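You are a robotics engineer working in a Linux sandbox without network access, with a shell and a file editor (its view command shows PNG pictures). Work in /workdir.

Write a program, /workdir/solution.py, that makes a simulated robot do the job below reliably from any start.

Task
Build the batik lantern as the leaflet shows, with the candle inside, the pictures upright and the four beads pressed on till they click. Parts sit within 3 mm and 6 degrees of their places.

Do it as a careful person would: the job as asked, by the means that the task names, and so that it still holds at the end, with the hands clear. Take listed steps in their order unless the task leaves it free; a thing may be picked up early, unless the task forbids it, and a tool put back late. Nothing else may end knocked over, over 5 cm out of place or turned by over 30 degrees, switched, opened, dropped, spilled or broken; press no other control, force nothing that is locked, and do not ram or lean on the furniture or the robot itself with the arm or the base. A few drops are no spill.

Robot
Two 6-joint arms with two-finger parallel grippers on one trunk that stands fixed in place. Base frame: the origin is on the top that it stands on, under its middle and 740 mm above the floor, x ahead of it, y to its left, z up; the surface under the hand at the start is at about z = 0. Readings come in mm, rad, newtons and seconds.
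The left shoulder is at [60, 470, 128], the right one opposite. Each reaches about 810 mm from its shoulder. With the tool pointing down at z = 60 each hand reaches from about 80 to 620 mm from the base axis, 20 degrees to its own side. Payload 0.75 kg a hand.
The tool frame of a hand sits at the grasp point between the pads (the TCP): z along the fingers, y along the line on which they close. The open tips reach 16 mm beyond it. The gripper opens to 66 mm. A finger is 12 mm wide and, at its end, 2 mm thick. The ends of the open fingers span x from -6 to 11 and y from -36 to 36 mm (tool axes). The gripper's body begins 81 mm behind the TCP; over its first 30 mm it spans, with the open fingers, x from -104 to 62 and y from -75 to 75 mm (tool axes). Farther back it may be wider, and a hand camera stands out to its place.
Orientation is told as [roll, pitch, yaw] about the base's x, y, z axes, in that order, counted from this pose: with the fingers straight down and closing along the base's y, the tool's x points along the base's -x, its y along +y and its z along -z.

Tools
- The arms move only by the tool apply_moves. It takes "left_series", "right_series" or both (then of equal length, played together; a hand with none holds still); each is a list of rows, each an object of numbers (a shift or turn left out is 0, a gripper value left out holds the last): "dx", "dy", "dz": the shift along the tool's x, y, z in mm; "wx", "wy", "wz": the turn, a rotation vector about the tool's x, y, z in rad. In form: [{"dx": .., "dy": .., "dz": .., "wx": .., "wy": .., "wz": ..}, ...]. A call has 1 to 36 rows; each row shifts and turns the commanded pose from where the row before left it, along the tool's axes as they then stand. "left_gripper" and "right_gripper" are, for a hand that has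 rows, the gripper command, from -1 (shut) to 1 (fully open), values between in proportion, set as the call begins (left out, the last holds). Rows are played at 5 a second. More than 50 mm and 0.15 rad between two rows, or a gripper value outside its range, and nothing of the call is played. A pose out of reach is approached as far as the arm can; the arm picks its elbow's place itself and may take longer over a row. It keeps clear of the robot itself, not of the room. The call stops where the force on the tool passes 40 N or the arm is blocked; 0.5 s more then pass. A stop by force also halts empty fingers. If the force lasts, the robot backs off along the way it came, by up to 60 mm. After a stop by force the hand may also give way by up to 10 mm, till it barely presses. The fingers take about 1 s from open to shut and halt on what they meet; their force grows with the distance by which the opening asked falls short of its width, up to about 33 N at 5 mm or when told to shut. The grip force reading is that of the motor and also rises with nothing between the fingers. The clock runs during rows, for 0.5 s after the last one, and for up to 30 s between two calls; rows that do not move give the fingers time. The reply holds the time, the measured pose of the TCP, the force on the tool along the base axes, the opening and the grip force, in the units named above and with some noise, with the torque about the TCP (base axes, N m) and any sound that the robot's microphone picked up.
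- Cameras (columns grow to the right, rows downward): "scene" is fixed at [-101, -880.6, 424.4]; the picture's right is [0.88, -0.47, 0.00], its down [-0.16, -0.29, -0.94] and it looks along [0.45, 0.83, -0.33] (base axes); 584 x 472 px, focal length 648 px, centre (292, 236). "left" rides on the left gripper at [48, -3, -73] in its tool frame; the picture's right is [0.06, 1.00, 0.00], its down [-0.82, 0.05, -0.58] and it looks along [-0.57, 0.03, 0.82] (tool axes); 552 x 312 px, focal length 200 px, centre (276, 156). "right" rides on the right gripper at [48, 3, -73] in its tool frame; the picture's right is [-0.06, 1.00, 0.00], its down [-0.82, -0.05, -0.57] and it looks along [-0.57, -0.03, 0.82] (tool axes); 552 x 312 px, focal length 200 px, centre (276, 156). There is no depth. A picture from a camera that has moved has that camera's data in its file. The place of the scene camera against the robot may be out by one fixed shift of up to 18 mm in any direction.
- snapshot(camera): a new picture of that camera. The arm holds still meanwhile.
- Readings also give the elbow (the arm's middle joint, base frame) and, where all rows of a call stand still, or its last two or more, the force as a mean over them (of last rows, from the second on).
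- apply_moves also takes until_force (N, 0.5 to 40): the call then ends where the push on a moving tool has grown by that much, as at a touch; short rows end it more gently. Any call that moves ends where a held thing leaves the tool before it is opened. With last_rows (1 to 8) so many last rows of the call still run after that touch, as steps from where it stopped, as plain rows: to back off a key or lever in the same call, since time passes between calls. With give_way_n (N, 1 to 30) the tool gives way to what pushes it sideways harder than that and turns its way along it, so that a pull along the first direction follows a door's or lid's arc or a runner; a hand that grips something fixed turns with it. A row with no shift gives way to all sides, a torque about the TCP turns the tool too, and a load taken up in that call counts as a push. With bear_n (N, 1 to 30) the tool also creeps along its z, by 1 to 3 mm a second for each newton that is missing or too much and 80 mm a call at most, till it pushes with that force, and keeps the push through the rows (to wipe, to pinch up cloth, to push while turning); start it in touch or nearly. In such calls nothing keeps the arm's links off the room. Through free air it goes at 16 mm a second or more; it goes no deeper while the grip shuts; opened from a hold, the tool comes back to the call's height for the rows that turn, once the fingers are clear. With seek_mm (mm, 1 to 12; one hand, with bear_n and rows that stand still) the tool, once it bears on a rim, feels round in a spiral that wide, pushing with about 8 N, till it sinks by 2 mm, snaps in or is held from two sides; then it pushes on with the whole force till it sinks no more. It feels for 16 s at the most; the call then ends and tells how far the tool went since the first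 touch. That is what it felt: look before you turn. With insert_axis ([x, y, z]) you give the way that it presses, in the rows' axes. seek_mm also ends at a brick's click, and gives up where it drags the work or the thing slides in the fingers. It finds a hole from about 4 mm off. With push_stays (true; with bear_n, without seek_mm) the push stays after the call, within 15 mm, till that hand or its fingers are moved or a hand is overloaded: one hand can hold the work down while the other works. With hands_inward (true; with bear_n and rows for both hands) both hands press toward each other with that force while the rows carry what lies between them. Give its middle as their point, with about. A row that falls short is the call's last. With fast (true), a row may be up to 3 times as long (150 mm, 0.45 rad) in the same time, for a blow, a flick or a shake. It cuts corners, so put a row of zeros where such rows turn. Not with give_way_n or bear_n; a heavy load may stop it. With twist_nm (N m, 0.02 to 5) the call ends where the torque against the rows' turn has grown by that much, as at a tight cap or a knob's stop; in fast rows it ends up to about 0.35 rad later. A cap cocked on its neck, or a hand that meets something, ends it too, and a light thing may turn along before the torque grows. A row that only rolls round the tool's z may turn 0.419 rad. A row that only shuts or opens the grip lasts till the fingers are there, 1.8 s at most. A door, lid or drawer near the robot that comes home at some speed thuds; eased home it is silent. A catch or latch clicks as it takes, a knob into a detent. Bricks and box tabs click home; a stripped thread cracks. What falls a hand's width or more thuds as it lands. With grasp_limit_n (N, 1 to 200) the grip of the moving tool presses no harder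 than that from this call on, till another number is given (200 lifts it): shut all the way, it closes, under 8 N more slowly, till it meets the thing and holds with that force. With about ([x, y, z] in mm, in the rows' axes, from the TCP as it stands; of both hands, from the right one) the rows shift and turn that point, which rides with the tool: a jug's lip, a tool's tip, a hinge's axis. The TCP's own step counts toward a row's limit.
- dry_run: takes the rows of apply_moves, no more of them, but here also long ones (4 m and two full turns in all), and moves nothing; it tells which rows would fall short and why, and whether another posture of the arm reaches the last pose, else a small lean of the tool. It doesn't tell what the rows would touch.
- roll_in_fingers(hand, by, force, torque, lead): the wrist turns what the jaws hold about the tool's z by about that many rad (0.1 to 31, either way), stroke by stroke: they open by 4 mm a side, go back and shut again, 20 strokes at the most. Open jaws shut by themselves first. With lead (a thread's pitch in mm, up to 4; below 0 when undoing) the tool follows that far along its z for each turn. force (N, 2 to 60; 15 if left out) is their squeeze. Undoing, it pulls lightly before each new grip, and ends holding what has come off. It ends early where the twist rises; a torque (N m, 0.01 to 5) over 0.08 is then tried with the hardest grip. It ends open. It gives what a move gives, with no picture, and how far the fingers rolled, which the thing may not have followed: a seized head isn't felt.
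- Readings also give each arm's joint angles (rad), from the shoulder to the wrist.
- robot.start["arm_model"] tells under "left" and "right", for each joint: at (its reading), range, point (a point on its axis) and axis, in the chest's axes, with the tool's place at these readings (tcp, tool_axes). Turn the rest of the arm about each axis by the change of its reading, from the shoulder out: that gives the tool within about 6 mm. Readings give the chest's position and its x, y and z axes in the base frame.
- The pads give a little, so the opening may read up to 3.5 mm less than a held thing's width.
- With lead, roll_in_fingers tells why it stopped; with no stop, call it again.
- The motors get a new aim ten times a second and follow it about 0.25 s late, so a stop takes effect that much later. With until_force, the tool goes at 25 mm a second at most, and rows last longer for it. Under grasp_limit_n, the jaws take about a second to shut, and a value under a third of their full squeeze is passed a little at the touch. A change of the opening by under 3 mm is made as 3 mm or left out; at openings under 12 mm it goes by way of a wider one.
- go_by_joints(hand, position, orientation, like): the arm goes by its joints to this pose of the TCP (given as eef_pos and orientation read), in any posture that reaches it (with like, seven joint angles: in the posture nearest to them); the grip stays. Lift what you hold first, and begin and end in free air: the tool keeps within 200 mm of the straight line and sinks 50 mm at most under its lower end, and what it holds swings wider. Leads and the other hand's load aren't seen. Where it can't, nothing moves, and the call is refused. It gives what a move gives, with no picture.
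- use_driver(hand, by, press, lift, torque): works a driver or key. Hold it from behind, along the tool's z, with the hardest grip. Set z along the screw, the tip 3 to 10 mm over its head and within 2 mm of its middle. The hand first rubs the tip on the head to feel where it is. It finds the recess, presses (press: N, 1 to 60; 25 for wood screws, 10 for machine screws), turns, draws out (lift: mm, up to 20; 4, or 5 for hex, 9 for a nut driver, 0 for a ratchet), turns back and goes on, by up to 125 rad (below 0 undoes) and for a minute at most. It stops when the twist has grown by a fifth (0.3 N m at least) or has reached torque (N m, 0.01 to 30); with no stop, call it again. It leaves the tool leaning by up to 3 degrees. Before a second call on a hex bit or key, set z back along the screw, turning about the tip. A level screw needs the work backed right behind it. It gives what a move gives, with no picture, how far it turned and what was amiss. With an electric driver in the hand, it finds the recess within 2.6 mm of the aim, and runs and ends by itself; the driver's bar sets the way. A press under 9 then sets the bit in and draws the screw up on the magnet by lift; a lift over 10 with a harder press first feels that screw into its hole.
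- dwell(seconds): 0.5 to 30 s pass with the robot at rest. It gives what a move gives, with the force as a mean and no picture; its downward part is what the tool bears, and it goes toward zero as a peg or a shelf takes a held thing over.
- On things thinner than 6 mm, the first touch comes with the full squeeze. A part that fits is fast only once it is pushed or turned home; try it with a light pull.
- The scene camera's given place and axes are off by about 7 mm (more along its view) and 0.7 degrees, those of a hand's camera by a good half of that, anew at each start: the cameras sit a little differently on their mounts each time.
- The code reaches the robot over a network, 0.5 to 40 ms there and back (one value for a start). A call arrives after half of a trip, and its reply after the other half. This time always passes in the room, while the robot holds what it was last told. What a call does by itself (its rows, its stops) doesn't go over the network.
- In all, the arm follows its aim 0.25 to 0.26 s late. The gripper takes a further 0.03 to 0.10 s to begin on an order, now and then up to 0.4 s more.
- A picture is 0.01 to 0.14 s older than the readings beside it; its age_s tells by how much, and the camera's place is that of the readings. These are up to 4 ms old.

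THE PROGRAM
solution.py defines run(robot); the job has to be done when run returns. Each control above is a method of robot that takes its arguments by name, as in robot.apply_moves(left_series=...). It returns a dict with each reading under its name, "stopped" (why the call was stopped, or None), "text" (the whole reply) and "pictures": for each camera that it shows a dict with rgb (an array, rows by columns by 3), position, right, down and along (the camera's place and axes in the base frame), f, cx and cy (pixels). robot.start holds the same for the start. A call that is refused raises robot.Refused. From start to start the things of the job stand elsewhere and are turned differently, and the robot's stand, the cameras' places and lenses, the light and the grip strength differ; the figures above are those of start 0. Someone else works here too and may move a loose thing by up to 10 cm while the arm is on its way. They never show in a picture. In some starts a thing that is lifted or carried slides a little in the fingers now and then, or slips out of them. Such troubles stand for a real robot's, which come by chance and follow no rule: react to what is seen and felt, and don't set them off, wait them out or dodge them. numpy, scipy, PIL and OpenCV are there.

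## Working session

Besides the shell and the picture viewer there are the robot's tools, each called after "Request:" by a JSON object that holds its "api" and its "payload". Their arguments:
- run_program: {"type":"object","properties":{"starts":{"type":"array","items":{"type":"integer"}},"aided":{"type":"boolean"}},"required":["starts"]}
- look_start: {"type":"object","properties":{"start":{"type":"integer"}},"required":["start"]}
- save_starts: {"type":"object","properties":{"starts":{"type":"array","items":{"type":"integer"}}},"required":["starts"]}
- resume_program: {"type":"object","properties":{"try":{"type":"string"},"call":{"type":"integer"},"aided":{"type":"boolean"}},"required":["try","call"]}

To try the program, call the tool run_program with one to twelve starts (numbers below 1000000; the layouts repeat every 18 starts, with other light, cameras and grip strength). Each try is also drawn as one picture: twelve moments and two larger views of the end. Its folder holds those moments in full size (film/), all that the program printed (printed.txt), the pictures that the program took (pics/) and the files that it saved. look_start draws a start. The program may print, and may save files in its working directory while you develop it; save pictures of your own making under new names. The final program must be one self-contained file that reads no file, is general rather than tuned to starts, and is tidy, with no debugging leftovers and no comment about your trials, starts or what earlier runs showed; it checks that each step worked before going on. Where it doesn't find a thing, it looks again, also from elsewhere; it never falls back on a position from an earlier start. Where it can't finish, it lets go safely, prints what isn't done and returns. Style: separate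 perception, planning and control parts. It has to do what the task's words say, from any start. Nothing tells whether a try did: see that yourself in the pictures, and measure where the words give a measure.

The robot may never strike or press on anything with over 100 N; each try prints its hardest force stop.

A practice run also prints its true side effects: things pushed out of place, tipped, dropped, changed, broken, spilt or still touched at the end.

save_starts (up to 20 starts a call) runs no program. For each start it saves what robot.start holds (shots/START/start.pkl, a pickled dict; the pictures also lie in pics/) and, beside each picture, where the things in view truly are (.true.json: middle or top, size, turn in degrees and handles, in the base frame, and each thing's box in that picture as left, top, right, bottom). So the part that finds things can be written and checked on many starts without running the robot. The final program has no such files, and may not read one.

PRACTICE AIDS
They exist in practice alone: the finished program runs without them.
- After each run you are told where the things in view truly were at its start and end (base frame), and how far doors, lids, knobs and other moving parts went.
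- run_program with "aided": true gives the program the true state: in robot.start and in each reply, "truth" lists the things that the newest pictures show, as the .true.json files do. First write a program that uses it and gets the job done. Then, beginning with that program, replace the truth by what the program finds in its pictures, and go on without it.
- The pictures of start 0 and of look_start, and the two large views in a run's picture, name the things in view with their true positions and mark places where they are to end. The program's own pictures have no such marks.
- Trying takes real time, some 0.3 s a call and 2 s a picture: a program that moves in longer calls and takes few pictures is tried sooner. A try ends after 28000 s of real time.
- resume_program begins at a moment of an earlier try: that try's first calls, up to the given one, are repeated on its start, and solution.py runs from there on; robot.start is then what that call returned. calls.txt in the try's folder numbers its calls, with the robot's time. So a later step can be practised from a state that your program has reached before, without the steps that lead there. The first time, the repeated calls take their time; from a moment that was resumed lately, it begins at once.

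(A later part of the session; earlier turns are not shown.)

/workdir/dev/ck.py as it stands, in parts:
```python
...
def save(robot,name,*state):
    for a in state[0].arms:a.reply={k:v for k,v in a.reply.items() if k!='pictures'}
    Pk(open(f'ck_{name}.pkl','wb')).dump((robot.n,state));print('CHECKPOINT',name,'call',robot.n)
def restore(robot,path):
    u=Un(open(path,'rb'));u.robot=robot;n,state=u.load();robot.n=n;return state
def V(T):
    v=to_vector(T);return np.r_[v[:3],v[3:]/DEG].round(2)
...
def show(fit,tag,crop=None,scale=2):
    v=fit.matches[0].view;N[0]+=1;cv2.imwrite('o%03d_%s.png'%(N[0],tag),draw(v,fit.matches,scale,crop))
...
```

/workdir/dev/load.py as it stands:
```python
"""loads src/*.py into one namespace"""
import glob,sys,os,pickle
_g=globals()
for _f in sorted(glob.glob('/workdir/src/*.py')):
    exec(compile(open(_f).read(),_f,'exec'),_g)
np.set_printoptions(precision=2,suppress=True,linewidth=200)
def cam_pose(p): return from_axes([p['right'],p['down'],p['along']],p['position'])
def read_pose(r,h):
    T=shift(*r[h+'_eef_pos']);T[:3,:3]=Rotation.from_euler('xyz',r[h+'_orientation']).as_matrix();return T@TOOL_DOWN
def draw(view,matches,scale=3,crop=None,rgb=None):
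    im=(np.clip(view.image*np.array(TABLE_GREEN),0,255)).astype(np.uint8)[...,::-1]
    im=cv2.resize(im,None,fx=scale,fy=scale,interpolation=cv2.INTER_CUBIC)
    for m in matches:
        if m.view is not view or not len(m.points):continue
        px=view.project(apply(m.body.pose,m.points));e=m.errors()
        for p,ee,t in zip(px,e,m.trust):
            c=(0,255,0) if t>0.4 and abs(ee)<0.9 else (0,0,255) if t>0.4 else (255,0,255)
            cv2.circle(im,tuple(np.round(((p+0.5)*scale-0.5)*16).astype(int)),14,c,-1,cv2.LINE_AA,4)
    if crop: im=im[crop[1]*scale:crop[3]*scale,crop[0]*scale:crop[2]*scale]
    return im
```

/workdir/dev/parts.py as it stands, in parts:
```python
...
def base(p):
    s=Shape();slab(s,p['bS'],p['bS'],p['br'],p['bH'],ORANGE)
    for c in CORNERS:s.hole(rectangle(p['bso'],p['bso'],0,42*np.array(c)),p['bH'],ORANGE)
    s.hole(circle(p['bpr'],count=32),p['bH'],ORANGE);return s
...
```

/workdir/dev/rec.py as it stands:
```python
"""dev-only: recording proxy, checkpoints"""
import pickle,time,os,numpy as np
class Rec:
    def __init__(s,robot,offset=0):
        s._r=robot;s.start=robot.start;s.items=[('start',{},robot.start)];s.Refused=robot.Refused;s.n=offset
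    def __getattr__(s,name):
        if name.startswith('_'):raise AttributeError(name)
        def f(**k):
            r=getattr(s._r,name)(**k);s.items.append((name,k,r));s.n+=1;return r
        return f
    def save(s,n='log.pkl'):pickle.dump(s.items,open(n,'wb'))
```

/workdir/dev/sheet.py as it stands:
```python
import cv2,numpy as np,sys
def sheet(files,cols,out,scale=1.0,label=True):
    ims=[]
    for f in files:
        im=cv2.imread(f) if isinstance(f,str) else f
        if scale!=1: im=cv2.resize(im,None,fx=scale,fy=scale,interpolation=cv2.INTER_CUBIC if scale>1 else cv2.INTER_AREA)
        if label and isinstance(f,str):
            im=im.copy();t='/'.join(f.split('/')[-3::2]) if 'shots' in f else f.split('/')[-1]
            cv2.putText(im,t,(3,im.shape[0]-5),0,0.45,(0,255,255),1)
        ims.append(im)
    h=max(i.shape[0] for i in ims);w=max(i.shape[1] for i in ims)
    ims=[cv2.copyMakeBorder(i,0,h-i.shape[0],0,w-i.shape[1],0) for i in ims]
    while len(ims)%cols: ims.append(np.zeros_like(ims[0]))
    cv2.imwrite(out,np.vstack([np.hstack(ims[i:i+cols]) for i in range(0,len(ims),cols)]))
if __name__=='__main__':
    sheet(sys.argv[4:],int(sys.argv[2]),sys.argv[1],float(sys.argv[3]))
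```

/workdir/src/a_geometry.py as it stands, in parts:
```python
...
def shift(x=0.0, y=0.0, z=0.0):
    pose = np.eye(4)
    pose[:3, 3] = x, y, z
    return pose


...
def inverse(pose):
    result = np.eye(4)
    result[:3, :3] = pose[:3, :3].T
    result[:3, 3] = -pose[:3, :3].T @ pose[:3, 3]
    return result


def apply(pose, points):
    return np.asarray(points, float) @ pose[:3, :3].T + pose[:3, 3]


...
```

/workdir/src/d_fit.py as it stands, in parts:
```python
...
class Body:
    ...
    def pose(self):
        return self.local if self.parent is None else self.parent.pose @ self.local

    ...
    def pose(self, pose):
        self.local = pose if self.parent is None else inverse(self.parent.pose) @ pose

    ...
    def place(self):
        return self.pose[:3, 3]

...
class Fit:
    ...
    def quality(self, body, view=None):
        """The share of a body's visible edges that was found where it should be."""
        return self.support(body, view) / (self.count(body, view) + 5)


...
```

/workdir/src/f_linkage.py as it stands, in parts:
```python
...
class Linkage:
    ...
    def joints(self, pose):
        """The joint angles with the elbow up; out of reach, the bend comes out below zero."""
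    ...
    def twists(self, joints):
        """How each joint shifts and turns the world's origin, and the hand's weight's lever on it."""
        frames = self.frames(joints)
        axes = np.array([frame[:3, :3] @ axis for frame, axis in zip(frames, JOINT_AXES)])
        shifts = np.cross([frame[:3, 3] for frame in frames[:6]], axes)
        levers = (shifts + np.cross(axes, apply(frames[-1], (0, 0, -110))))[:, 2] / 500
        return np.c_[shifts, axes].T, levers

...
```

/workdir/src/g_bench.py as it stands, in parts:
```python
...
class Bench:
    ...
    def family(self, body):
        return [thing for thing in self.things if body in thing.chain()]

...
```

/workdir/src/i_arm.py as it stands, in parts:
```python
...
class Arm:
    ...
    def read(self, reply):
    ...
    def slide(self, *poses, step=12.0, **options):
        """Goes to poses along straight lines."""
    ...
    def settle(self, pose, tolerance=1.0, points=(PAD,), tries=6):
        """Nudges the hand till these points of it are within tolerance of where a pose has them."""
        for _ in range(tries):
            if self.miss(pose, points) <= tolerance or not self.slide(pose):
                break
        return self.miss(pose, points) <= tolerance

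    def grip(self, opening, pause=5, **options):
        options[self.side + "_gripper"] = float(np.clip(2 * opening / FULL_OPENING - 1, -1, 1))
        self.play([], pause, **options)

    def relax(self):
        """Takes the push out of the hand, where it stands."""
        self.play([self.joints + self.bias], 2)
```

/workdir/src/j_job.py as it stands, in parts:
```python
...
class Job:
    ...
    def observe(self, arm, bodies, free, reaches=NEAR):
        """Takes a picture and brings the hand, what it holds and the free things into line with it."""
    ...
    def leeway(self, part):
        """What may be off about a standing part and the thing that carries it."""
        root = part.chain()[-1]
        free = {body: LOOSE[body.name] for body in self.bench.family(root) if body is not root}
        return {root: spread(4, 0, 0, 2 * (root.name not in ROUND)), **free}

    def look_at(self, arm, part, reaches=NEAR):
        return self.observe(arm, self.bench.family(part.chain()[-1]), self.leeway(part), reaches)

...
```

View /workdir/v/a.png

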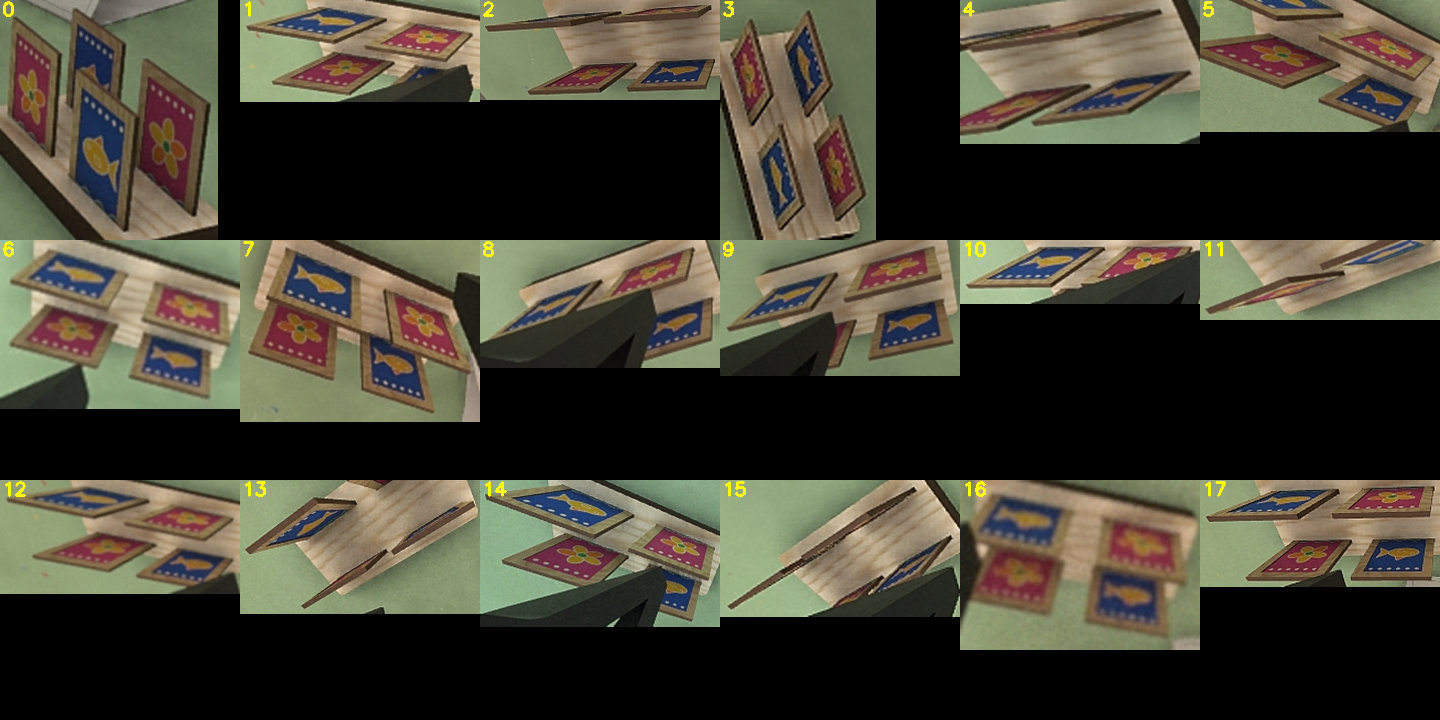

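View /workdir/v/layouts.png

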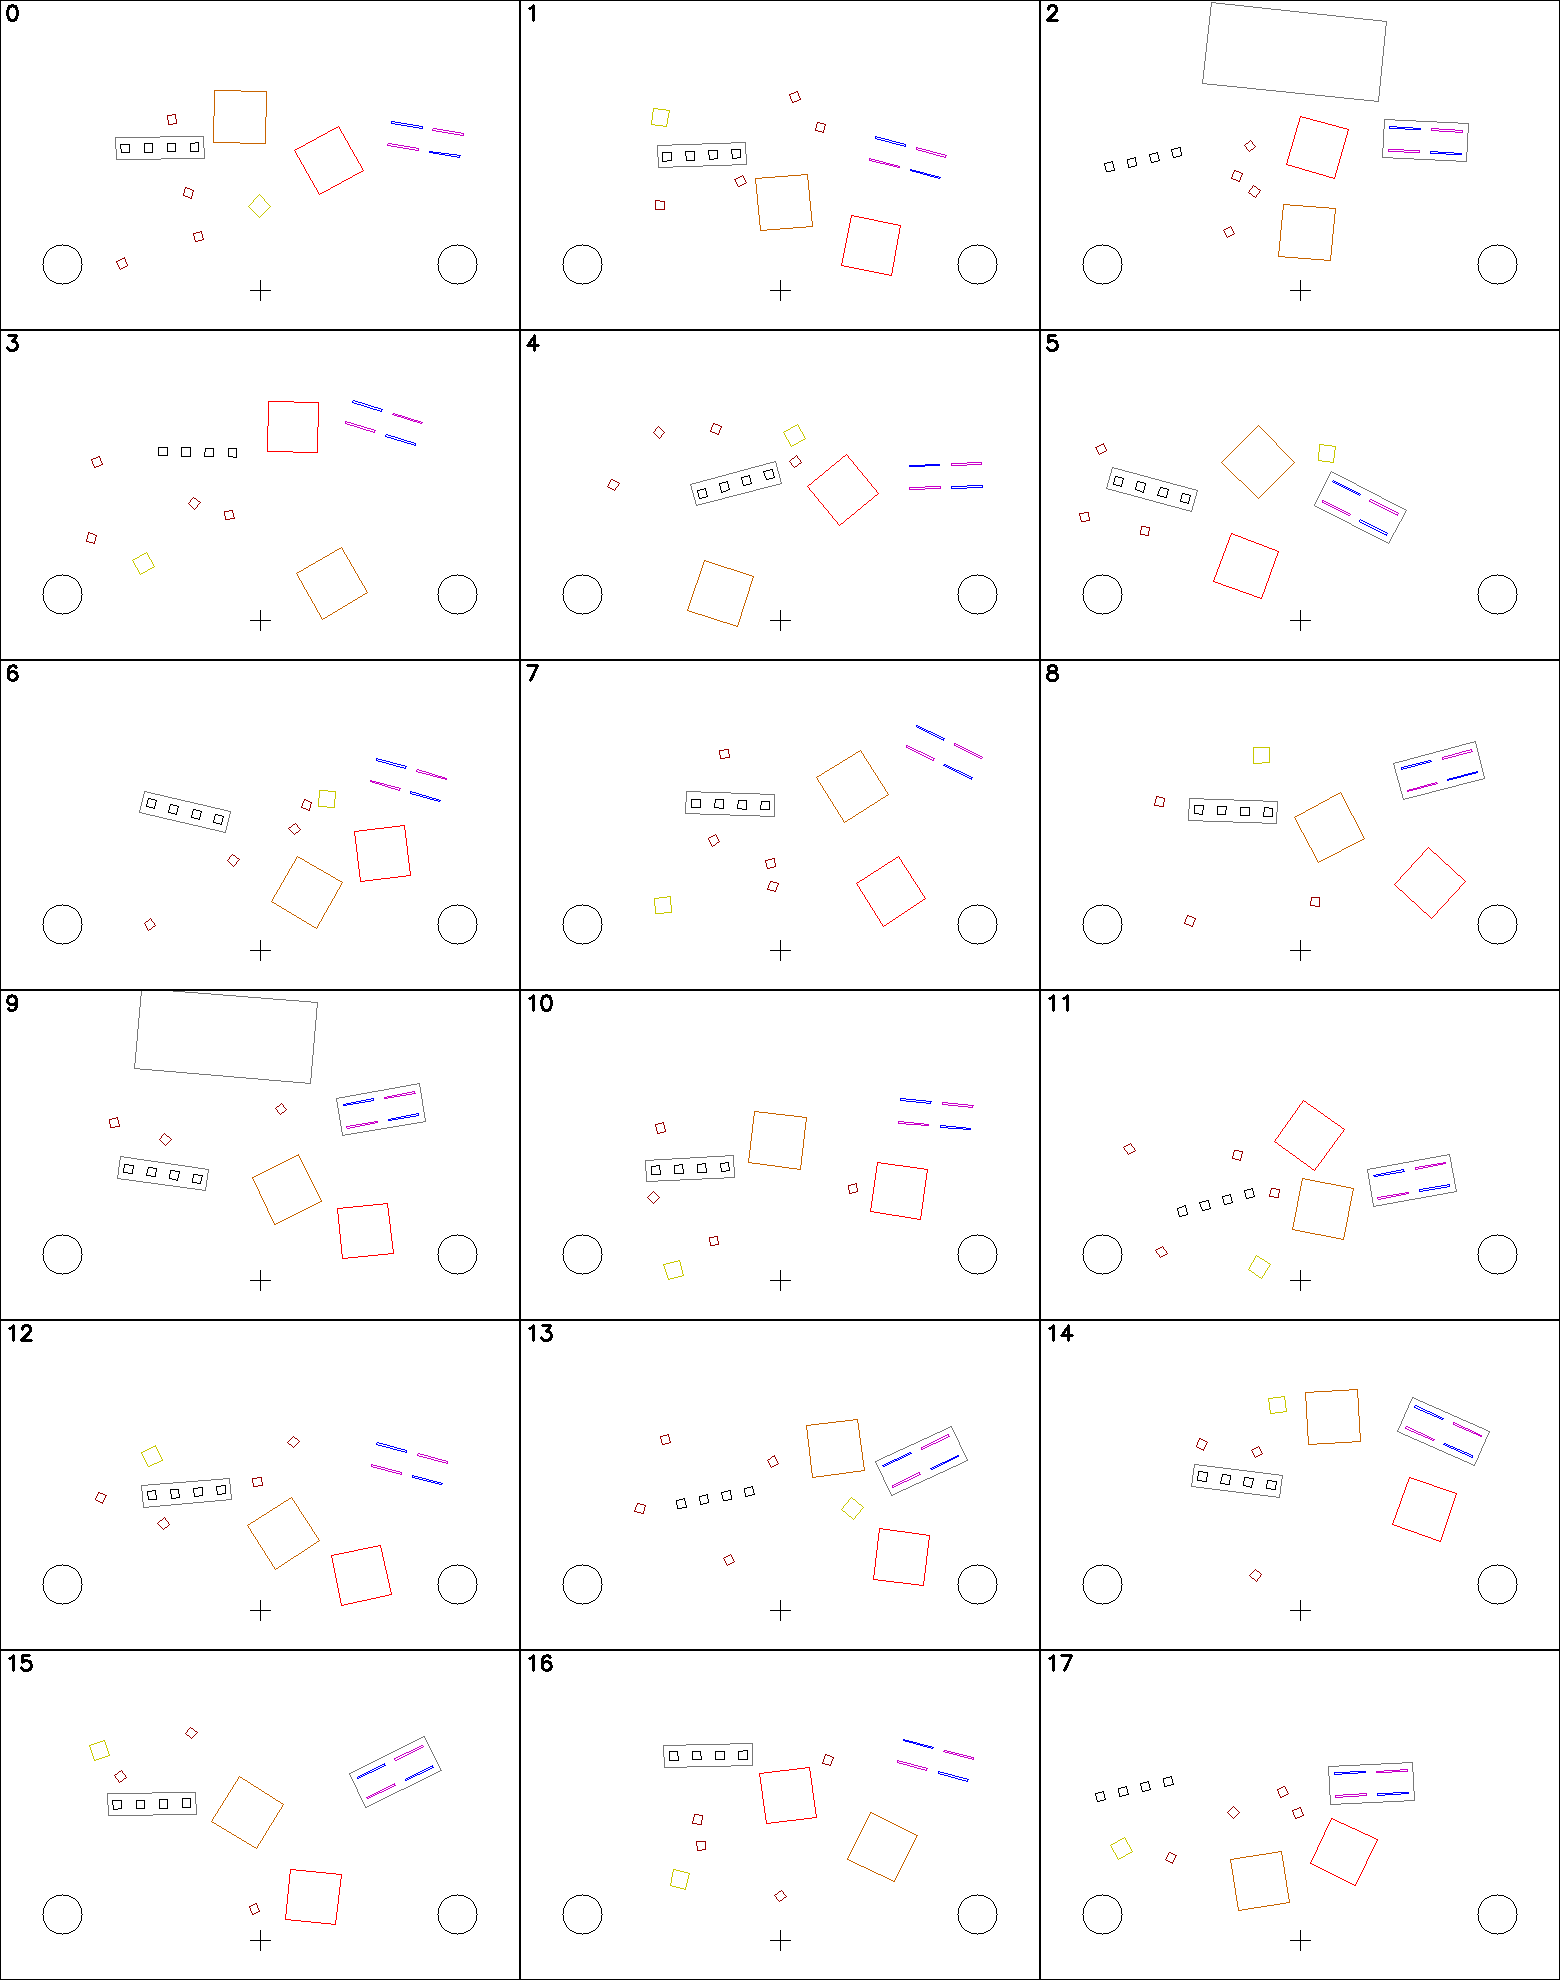

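```bash
cd /workdir && cp solution.py dev/x_roof.py && cat > solution.py <<'E'
import sys,time
sys.path.insert(0,'/workdir/dev')
from ck import *
def run(robot):
    robot=Rec(robot)
    try: go(robot)
    finally: robot.save()
def go(robot):
    J,local=restore(robot,'/workdir/runs/022_start1/ck_bead.pkl');B=J.bench;base=B.one('base')
    a=[a for a in J.arms if a.held][0];part=a.held;place=lambda:base.pose@local
    rel=lambda:V(inverse(place())@part.pose)[:3]
    print('seat',V(a.seat.local),'hold',V(inverse(part.pose)@a.pose@TOOL_DOWN),a.opening);a.seat.local=shift(*PAD)
    for i in range(6):
        f=J.observe(a,B.family(base),{**J.leeway(base),a.seat:np.zeros(6)});print(rel(),round(f.quality(part),2),round(f.quality(base),2))
        if np.abs(rel()[:2]).max()<.5 and abs(rel()[2]-13.5)<2:break
        a.slide(shift(z=13.5)@place()@inverse(part.pose)@a.pose)
    show(f,'bead')
    T=a.pose;d=0
    for k in range(22):
        d+=2
        a.slide(shift(z=-d)@T,free=False);print(d,rel(),a.reply['left_contact_force'],a.push,a.opening,a.reply['stopped'],[l for l in a.reply['text'].split('\n') if 'click' in l or 'ound' in l or 'heard' in l])
        if 'click' in a.reply['text']:print(a.reply['text'],list(a.reply));break
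        if a.push>33 or a.reply['stopped']:break
    f=J.observe(a,B.family(base),{**J.leeway(base)});show(f,'pressed')
    a.relax();a.grip(36);a.held=None;part.parent,part.local=base,local
    a.slide(shift(z=33)@a.pose);f=J.look_at(a,base);show(f,'after');print('  after',rel(),round(f.quality(part),2))
E
```

```text
(no output)
```

Request:
{"api": "resume_program", "payload": {"try": "022_start1", "call": 399, "aided": true}}

```text
start 1: the program ran to its end; ended at 684 s after 34 calls; force stops 0; side effects: none; picture: runs/023_start1/film.png
truly, at the start (base frame, mm): lantern base middle [208.0, -10.0, 9.0], turned -175.0 degrees; battery candle middle [411.0, 285.0, 25.0], turned -9.0 degrees; grooved post middle [317.0, 269.0, 72.0], turned -88.0 degrees; grooved post middle [319.0, 214.0, 72.0], turned 2.0 degrees; grooved post middle [322.0, 159.0, 72.0], turned -88.0 degrees; grooved post middle [324.0, 104.0, 72.0], turned -178.0 degrees; flower pane middle [302.0, -249.0, 58.0], turned -105.0 degrees; flower pane middle [328.0, -360.0, 58.0], turned -105.0 degrees; fish pane middle [276.0, -346.0, 58.0], turned -105.0 degrees; fish pane middle [354.0, -263.0, 58.0], turned -105.0 degrees; lantern roof middle [106.0, -217.0, 22.0], turned 79.0 degrees; corner bead middle [260.0, 94.0, 9.0], turned -150.0 degrees; corner bead middle [202.0, 286.0, 9.0], turned 179.0 degrees; corner bead middle [459.0, -36.0, 9.0], turned -70.0 degrees; corner bead middle [387.0, -97.0, 9.0], turned 166.0 degrees; post rack middle [321.0, 186.0, 8.0], turned -88.0 degrees
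truly, at the end (base frame, mm): lantern base middle [202.0, -33.0, 9.0], turned -160.0 degrees; battery candle middle [202.0, -34.0, 31.0], turned -81.0 degrees; grooved post middle [227.0, 21.0, 72.0], turned -160.0 degrees; grooved post middle [145.0, -8.0, 73.0], turned -70.0 degrees; grooved post middle [258.0, -61.0, 73.0], turned 110.0 degrees; grooved post middle [175.0, -90.0, 73.0], turned 20.0 degrees; flower pane middle [218.0, -75.0, 70.0], turned -160.0 degrees; flower pane middle [188.0, 7.0, 70.0], turned -161.0 degrees; fish pane middle [242.0, -19.0, 70.0], turned -70.0 degrees; fish pane middle [160.0, -48.0, 70.0], turned -70.0 degrees; lantern roof middle [190.0, -62.0, 152.0], turned 18.0 degrees; corner bead middle [228.0, 21.0, 139.0], turned 141.0 degrees; corner bead middle [459.0, -36.0, 9.0], turned -70.0 degrees; corner bead middle [387.0, -97.0, 9.0], turned 166.0 degrees; post rack middle [321.0, 186.0, 8.0], turned -88.0 degrees; pane rack middle [316.0, -305.0, 12.0], turned -105.0 degrees
seat [ 2.28  0.05 12.95  0.26  5.99 -0.4 ] hold [ 0.92 -0.12 24.61  0.26 -5.99 -0.4 ] 18.7
[-1.36  1.51 16.7 ] 0.39 0.39
[ 0.84  2.42 11.04] 0.32 0.38
[0.21 1.6  9.85] 0.34 0.37
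[ 0.06  0.14 11.83] 0.38 0.39
2 [ 0.2  -0.55 11.23] [4.6, -8.1, 2.2] 1.52 18.7 None []
4 [ 0.43 -0.35 10.92] [2.2, -8.1, 1.6] 2.06 18.7 None []
6 [ 0.21 -0.37  6.73] [1.0, -1.6, 2.8] 2.47 18.7 None []
8 [ 0.2  -0.39  4.13] [1.1, -2.6, 6.4] 3.67 18.7 None []
10 [1.83 0.5  3.79] [1.7, -7.1, 12.5] 12.3 18.7 None []
12 [1.79 0.65 3.59] [1.7, -6.7, 14.4] 14.02 18.7 None []
14 [1.5  0.57 3.6 ] [1.7, -5.4, 15.0] 14.98 18.7 None []
16 [ 2.32 -0.    3.32] [1.3, -5.1, 16.7] 16.36 18.7 None []
18 [2.59 0.78 3.23] [1.2, -5.3, 17.9] 17.71 18.9 None []
20 [2.67 0.81 3.43] [-0.7, 0.2, 15.9] 16.91 18.9 None []
22 [2.4  1.39 3.06] [0.8, -4.3, 19.5] 19.4 18.9 None []
24 [2.63 0.85 2.91] [0.1, -0.4, 17.9] 17.57 18.9 None []
26 [2.7  1.31 0.54] [1.4, -3.9, 19.5] 20.17 18.9 None []
28 [2.16 0.06 0.25] [0.4, -2.5, 19.8] 18.6 18.7 None []
30 [ 3.25  0.72 -2.56] [0.4, -2.0, 18.6] 19.74 18.7 None []
32 [ 1.54  0.22 -5.22] [-2.1, 4.2, 14.4] 17.62 18.2 None []
34 [ 1.85 -0.12 -5.35] [-2.7, 5.5, 14.2] 15.5 18.2 None []
36 [  1.87   0.77 -17.65] [-0.1, -1.7, 11.9] 15.03 14.8 None []
38 [  0.19   0.26 -17.62] [-2.5, 5.1, 7.5] 7.49 14.8 None []
40 [  2.26  -0.21 -17.83] [1.8, -3.0, 17.6] 14.36 14.8 None []
42 [  2.86  -0.09 -17.87] [0.7, -3.8, 20.0] 18.89 14.8 None []
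44 [  3.16   0.15 -18.07] [-0.2, 0.1, 19.0] 18.68 14.8 None []
  after [0.2  0.25 0.11] 0.74
```

View /workdir/runs/023_start1/film.png

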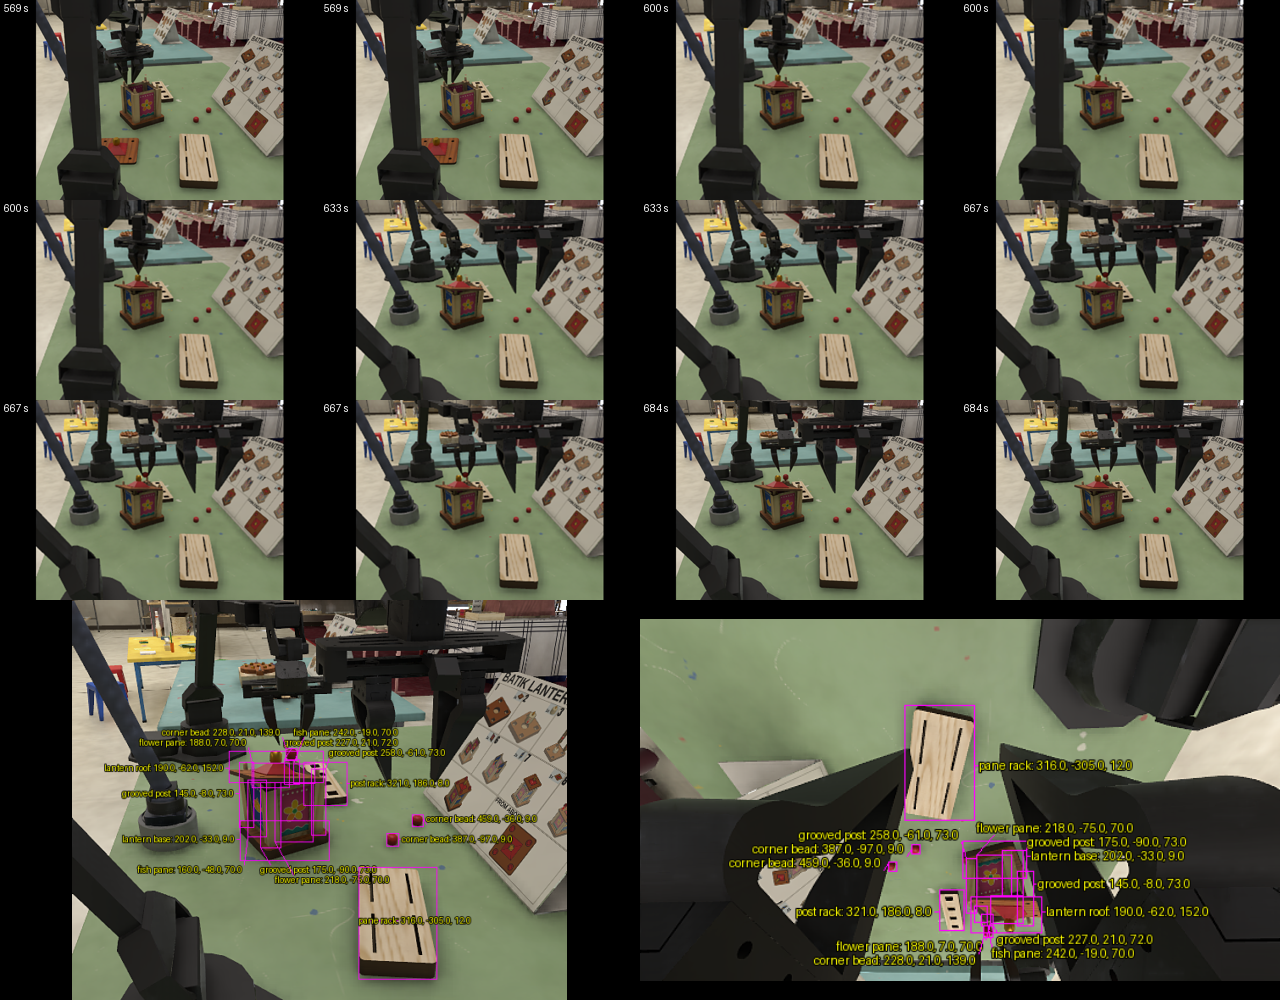

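```bash
cd /workdir && ls runs/022_start1 runs/023_start1; cat runs/022_start1/printed.txt | cut -c1-900; python dev/sheet.py v/a.png 2 0.7 runs/022_start1/o*.png runs/023_start1/o*.png
```

```text
runs/022_start1:
calls.txt
ck_bead.pkl
ck_roof.pkl
film
film.png
log.pkl
o001_roof_far.png
o002_roof.png
o003_after.png
o004_bead_far.png
o005_bead.png
pics
printed.txt
solution.py

runs/023_start1:
calls.txt
film
film.png
log.pkl
o001_bead.png
o002_pressed.png
o003_after.png
pics
printed.txt
solution.py
0.2 right [ 2.69  2.69 48.    0.    0.   45.  ]
roof seat [ 3.45  0.09 12.09  0.3   0.04 -0.34] 0.96 106 [-68.39 -86.45  42.38  -0.18   0.19   0.8 ]
  aligned [-0.35  0.46 19.01 -0.04  0.07 -0.  ] 1 1.38
[(0.3, 0.3, 13.7, 1.04), (-0.0, -0.5, 6.1, 1.64), (-0.2, -0.4, 1.8, 2.01), (0.0, -0.2, 0.6, 1.91), (0.2, 0.4, 0.4, 13.62)]
  after [0.18 0.22 0.03 0.05 0.   0.09] 0.95
CHECKPOINT roof call 377
0.8 left [ 3.8  0.  23.5  0.   0.   0. ]
bead seat [ 1.15  0.13 14.53  0.09 -0.26 -0.18] 0.6 374 [ 0.52  0.01 27.97  0.04  0.75  0.25]
  aligned [-0.29  0.02 15.15  0.08  3.66 -0.13] 9 -2.42
CHECKPOINT bead call 399
```

View /workdir/v/a.png

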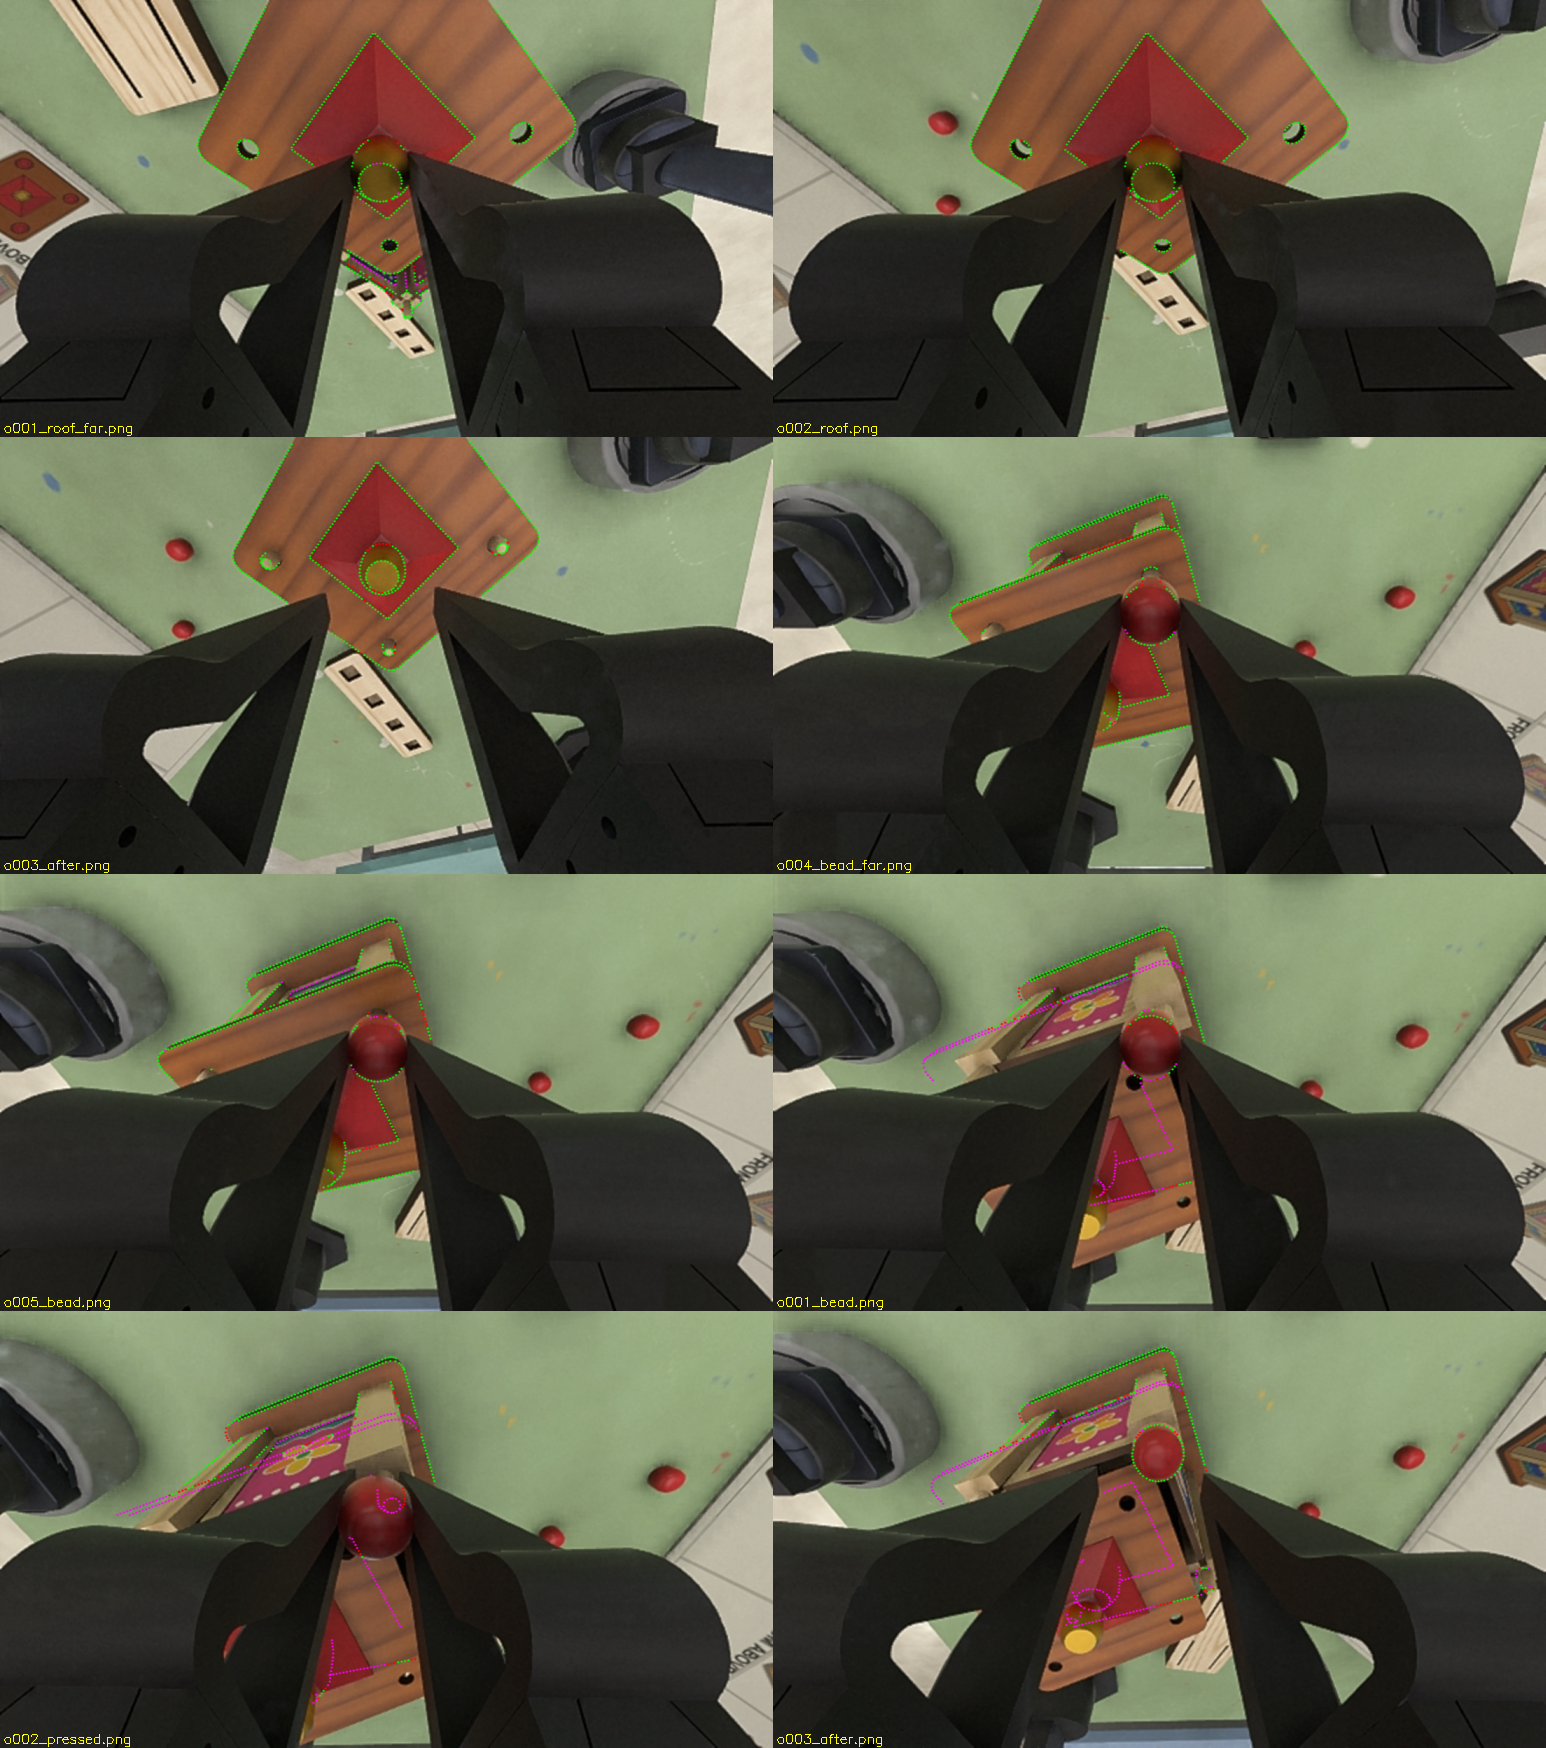

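```bash
cd /workdir && cat > solution.py <<'E'
import sys,time
sys.path.insert(0,'/workdir/dev')
from ck import *
def run(robot):
    robot=Rec(robot)
    try: go(robot)
    finally: robot.save()
def go(robot):
    J,local=restore(robot,'/workdir/runs/022_start1/ck_bead.pkl');B=J.bench;base=B.one('base');B.things.remove(B.one('roof'))
    a=[a for a in J.arms if a.held][0];part=a.held;place=lambda:base.pose@local
    rel=lambda:V(inverse(place())@part.pose)[:3]
    a.seat.local=shift(*PAD)
    for i in range(6):
        f=J.observe(a,B.family(base),{**J.leeway(base),a.seat:np.zeros(6)})
        if np.abs(rel()[:2]).max()<.5 and abs(rel()[2]-13.5)<2:break
        a.slide(shift(z=13.5)@place()@inverse(part.pose)@a.pose)
    T=a.pose;d=0
    for k in range(22):
        d+=2
        a.slide(shift(z=-d)@T,free=False)
        if a.push>9 or a.reply['stopped']:break
    print(rel(),a.push)
    a.relax();a.grip(36);a.held=None;part.parent,part.local=base,local@shift(z=1.5)
    a.slide(shift(z=20)@a.pose);f=J.look_at(a,base);print('  after',rel(),round(f.quality(part),2))
    a.grip(0,7);R=a.pose.copy();R[:3,3]=0
    tip=np.array([3.8,0,16]);at=lambda h:shift(*apply(part.pose,(0,0,18+h)))@R@shift(*-tip)
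    rt=lambda:(apply(a.pose,tip)-apply(part.pose,(0,0,18))).round(1)
    a.settle(at(3),.7,[tip]);f=J.look_at(a,base);show(f,'tip');a.settle(at(3),.7,[tip]);T=a.pose;D=[]
    for d in range(3,60,3):
        a.slide(shift(z=-d)@T,free=False);r=a.reply
        dq=a.linkage.joints(a.command)-a.joints;F=np.array(r['left_mean force']);M=np.array(r['left_ft_torque'])*1000
        tw=a.linkage.twists(a.joints)[0];tau=tw.T@np.r_[F,M+np.cross(a.reading[:3,3],F)]/1000
        print(d,rt(),F.round(1),(dq*1000).round(0),tau.round(1),r['stopped'])
        if 'click' in r['text']:print(r['text'][-400:],[k for k in r if 'left' not in k and 'right' not in k],r.get('sounds'),r.get('sound'));break
        if r['stopped']:break
    f=J.look_at(a,base);show(f,'pressed')
    a.relax();a.slide(shift(z=20)@a.pose);a.grip(36);f=J.look_at(a,base);show(f,'after');print('  after',rel(),round(f.quality(part),2))
E
```

```text
(no output)
```

Request:
{"api": "resume_program", "payload": {"try": "022_start1", "call": 399, "aided": true}}

```text
start 1: the program ran to its end; ended at 703 s after 52 calls; force stops 0; side effects: none; picture: runs/024_start1/film.png
truly, at the start (base frame, mm): lantern base middle [208.0, -10.0, 9.0], turned -175.0 degrees; battery candle middle [411.0, 285.0, 25.0], turned -9.0 degrees; grooved post middle [317.0, 269.0, 72.0], turned -88.0 degrees; grooved post middle [319.0, 214.0, 72.0], turned 2.0 degrees; grooved post middle [322.0, 159.0, 72.0], turned -88.0 degrees; grooved post middle [324.0, 104.0, 72.0], turned -178.0 degrees; flower pane middle [302.0, -249.0, 58.0], turned -105.0 degrees; flower pane middle [328.0, -360.0, 58.0], turned -105.0 degrees; fish pane middle [276.0, -346.0, 58.0], turned -105.0 degrees; fish pane middle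 [354.0, -263.0, 58.0], turned -105.0 degrees; lantern roof middle [106.0, -217.0, 22.0], turned 79.0 degrees; corner bead middle [260.0, 94.0, 9.0], turned -150.0 degrees; corner bead middle [202.0, 286.0, 9.0], turned 179.0 degrees; corner bead middle [459.0, -36.0, 9.0], turned -70.0 degrees; corner bead middle [387.0, -97.0, 9.0], turned 166.0 degrees; post rack middle [321.0, 186.0, 8.0], turned -88.0 degrees
truly, at the end (base frame, mm): lantern base middle [202.0, -33.0, 9.0], turned -160.0 degrees; battery candle middle [203.0, -34.0, 31.0], turned -82.0 degrees; grooved post middle [230.0, 21.0, 73.0], turned -160.0 degrees; grooved post middle [148.0, -8.0, 72.0], turned -70.0 degrees; grooved post middle [258.0, -58.0, 73.0], turned 110.0 degrees; grooved post middle [175.0, -87.0, 72.0], turned 20.0 degrees; flower pane middle [217.0, -72.0, 71.0], turned -161.0 degrees; flower pane middle [188.0, 7.0, 70.0], turned -161.0 degrees; fish pane middle [244.0, -19.0, 70.0], turned -70.0 degrees; fish pane middle [162.0, -48.0, 70.0], turned -71.0 degrees; lantern roof middle [192.0, -57.0, 152.0], turned 18.0 degrees; corner bead middle [73.0, 94.0, 10.0], turned 134.0 degrees; corner bead middle [459.0, -36.0, 9.0], turned -70.0 degrees; corner bead middle [387.0, -97.0, 9.0], turned 166.0 degrees; post rack middle [321.0, 186.0, 8.0], turned -88.0 degrees; pane rack middle [316.0, -305.0, 12.0], turned -105.0 degrees
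[-0.03 -1.61  7.2 ] 10.8
  after [0.05 0.   1.58] 0.04
3 [ 0.   0.1 -0.1] [ 0.4 -2.   2.6] [  4.   7.   4. -10.  -0.   6.] [-0.2 -1.  -1.  -0.1 -0.2  0. ] None
6 [-0.   0.7 -2.4] [ 0.5 -1.9  2.9] [  3.   6.   8. -13.  -7.   6.] [-0.1 -1.1 -1.1 -0.  -0.2 -0. ] None
9 [-0.2  0.3 -4.8] [ 0.8 -1.5  2.8] [ -2.   6.   9. -12.  -7.   6.] [ 0.1 -1.1 -1.   0.  -0.2 -0. ] None
12 [-0.1  0.5 -8.1] [ 0.5 -1.5  2.8] [-2.  6.  7. -7. -6.  5.] [-0.  -1.1 -1.   0.  -0.1  0. ] None
15 [ -0.4   0.  -11.4] [ 0.7 -1.7  2.7] [-2.  6.  8. -7. -5.  0.] [-0.  -1.1 -1.  -0.  -0.2  0. ] None
18 [ -0.5  -0.3 -13.5] [ 0.6 -1.6  2.6] [-1.  5. 12. -8. -8.  1.] [ 0.  -1.1 -1.  -0.  -0.2  0. ] None
21 [ -0.2  -0.4 -15.9] [ 0.8 -2.   2.9] [ 4.  4. 14. -8. -9.  2.] [ 0.  -1.2 -1.2 -0.1 -0.2 -0. ] None
24 [ -0.3  -0.1 -19.1] [-0.2 -2.8  5.2] [ 3.  4. 11. -8. -8.  7.] [-0.6 -2.3 -2.  -0.2 -0.3  0. ] None
27 [ -0.7  -1.2 -21.4] [-0.2 -3.1  7.4] [ 5.  9. 10. -8. -3.  7.] [-0.6 -3.3 -2.6 -0.3 -0.4 -0. ] None
30 [ -0.8   0.  -25.4] [ 0.3 -3.1  7. ] [ 4. 10.  6. -7. -3.  6.] [-0.4 -3.1 -2.5 -0.3 -0.4  0. ] None
33 [ -0.6  -0.8 -25.8] [ 0.2 -4.3 12.9] [ 5. 10. 13. -8. -8.  6.] [-0.6 -5.9 -4.5 -0.4 -0.6 -0. ] None
36 [ -0.3  -1.5 -25.5] [ 0.3 -4.5 15.8] [ 5. 17. 14. -8. -6.  6.] [-0.6 -7.2 -5.4 -0.4 -0.5  0. ] None
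39 [ -0.1  -1.9 -25.5] [-0.2 -4.  17.6] [ 5. 21. 18. -9. -9.  6.] [-0.8 -8.1 -5.8 -0.4 -0.4 -0. ] None
42 [ -0.1  -2.5 -25.7] [-0.7 -3.1 20.3] [ 6. 27. 16. -9. -4.  6.] [-0.8 -9.4 -6.4 -0.4 -0.2 -0. ] None
45 [ -0.1  -2.6 -25.9] [-0.7 -3.  21.8] [  5.  29.  23.  -7. -13.   4.] [ -0.8 -10.1  -6.8  -0.5  -0.2  -0. ] None
48 [ -0.3  -3.  -25.9] [-0.5 -3.4 23.9] [ 5. 39. 18. -5. -6. -1.] [ -0.8 -11.   -7.6  -0.5  -0.3   0. ] None
51 [ -0.4  -3.8 -26.2] [-1.7 -1.  25.2] [ 4. 41. 23. -2. -9. -1.] [ -1.  -11.9  -7.5  -0.5  -0.    0. ] None
54 [ -0.6  -4.2 -26.2] [-0.6 -3.3 29.2] [ 5. 47. 23. -1. -8.  2.] [ -0.8 -13.5  -9.1  -0.5  -0.3  -0. ] None
57 [ -0.5  -4.5 -26.2] [-0.8 -3.7 31.9] [ 4. 53. 24. -1. -9.  2.] [ -1.  -14.9 -10.1  -0.7  -0.5   0. ] None
  after [-0.02 -0.04  1.45] 0.04
```

```bash
cd /workdir && python - <<'E'
s=open('solution.py').read()
a=s.index("    for i in range(6):");b=s.index("    a.relax();a.grip(36)")
s=s[:a]+'''    for t in range(5):
      for i in range(6):
        f=J.observe(a,B.family(base),{**J.leeway(base),a.seat:np.zeros(6)})
        if np.abs(rel()[:2]).max()<.5 and abs(rel()[2]-13.5)<2:break
        a.slide(shift(z=13.5)@place()@inverse(part.pose)@a.pose)
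      T=a.pose;d=4;o=[]
      for k in range(22):
        d+=2
        a.slide(shift(z=-d)@T,free=False);o.append((rel().round(1).tolist(),a.push))
        if a.push>7 or a.reply['stopped']:break
      print(o)
      if rel()[2]<5:break
      a.slide(shift(z=15-rel()[2])@a.pose,free=False)
'''+s[b:]
s=s.replace("print(d,rt(),F.round(1),(dq*1000).round(0),tau.round(1),r['stopped'])","print(d,rt(),F.round(1),r['stopped'])")
open('solution.py','w').write(s)
E
```

```text
(no output)
```

Request:
{"api": "resume_program", "payload": {"try": "022_start1", "call": 399, "aided": true}}

```text
start 1: the program ran to its end; ended at 728 s after 84 calls; force stops 1, the hardest at 40 N; side effects: none; picture: runs/025_start1/film.png
truly, at the start (base frame, mm): lantern base middle [208.0, -10.0, 9.0], turned -175.0 degrees; battery candle middle [411.0, 285.0, 25.0], turned -9.0 degrees; grooved post middle [317.0, 269.0, 72.0], turned -88.0 degrees; grooved post middle [319.0, 214.0, 72.0], turned 2.0 degrees; grooved post middle [322.0, 159.0, 72.0], turned -88.0 degrees; grooved post middle [324.0, 104.0, 72.0], turned -178.0 degrees; flower pane middle [302.0, -249.0, 58.0], turned -105.0 degrees; flower pane middle [328.0, -360.0, 58.0], turned -105.0 degrees; fish pane middle [276.0, -346.0, 58.0], turned -105.0 degrees; fish pane middle [354.0, -263.0, 58.0], turned -105.0 degrees; lantern roof middle [106.0, -217.0, 22.0], turned 79.0 degrees; corner bead middle [260.0, 94.0, 9.0], turned -150.0 degrees; corner bead middle [202.0, 286.0, 9.0], turned 179.0 degrees; corner bead middle [459.0, -36.0, 9.0], turned -70.0 degrees; corner bead middle [387.0, -97.0, 9.0], turned 166.0 degrees; post rack middle [321.0, 186.0, 8.0], turned -88.0 degrees
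truly, at the end (base frame, mm): lantern base middle [202.0, -33.0, 9.0], turned -160.0 degrees; battery candle middle [202.0, -34.0, 31.0], turned -81.0 degrees; grooved post middle [227.0, 21.0, 72.0], turned -160.0 degrees; grooved post middle [145.0, -9.0, 73.0], turned -70.0 degrees; grooved post middle [256.0, -61.0, 73.0], turned 110.0 degrees; grooved post middle [174.0, -90.0, 73.0], turned 20.0 degrees; flower pane middle [217.0, -75.0, 70.0], turned -160.0 degrees; flower pane middle [188.0, 7.0, 70.0], turned -160.0 degrees; fish pane middle [242.0, -19.0, 70.0], turned -70.0 degrees; fish pane middle [159.0, -48.0, 70.0], turned -70.0 degrees; lantern roof middle [188.0, -62.0, 152.0], turned 18.0 degrees; corner bead middle [227.0, 21.0, 138.0], turned 109.0 degrees; corner bead middle [459.0, -36.0, 9.0], turned -70.0 degrees; corner bead middle [387.0, -97.0, 9.0], turned 166.0 degrees; post rack middle [321.0, 186.0, 8.0], turned -88.0 degrees; pane rack middle [316.0, -305.0, 12.0], turned -105.0 degrees
[([-0.6, -0.0, 9.3], 1.96), ([0.8, -0.2, 7.6], 10.15)]
[([0.9, 0.7, 7.3], 9.51)]
[([-1.4, 0.7, 8.5], 1.77), ([-0.3, 0.2, 7.3], 4.37), ([-0.2, -0.1, 7.1], 7.19)]
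[([1.4, 0.5, 10.5], 2.29), ([1.2, 0.6, 8.1], 2.64), ([1.6, 0.9, 7.6], 9.57)]
[([-0.1, 1.0, 4.6], 2.67), ([1.1, 1.1, 6.4], -2.13), ([0.5, 0.1, 3.4], 2.93), ([0.2, 1.1, 2.1], 2.54), ([-0.2, 1.0, -0.5], 2.49), ([0.8, 1.2, -1.3], 10.33)]
  after [-0.35  0.26  0.92] 0.79
3 [ 0.2  0.3 -2.3] [ 2.1 -5.8 10.4] None
6 [ 0.2  0.1 -2.4] [ 2.  -6.5 13.6] None
9 [ 0.5 -0.1 -2.4] [ 2.3 -5.6 16.3] None
12 [ 0.4  0.2 -2.4] [ 1.8 -4.4 18.1] None
15 [ 0.6 -0.  -2.4] [ 1.7 -4.8 20.2] None
18 [ 0.6  0.1 -2.4] [ 1.7 -4.7 21.8] None
21 [ 0.6 -0.1 -2.4] [-0.2  0.1 20.6] None
24 [ 0.8 -1.  -2.6] [ 0.2 -1.6 24.8] None
27 [ 1.  -1.3 -2.6] [ 1.4 -4.3 29. ] None
30 [ 1.6 -1.6 -2.5] [ 0.6 -2.1 30.4] None
33 [ 0.9 -2.7 -2.4] [ 1.2 -1.2 33.2] None
36 [ 1.6 -4.  -1.5] [ 1.3 -3.6 37.2] stopped in row 5 (left hand): the force on the tool passed its limit at 40 N (the readings are from after the stop); the commanded pose is now the measured one
  after [0.03 0.66 0.67] 0.79
```

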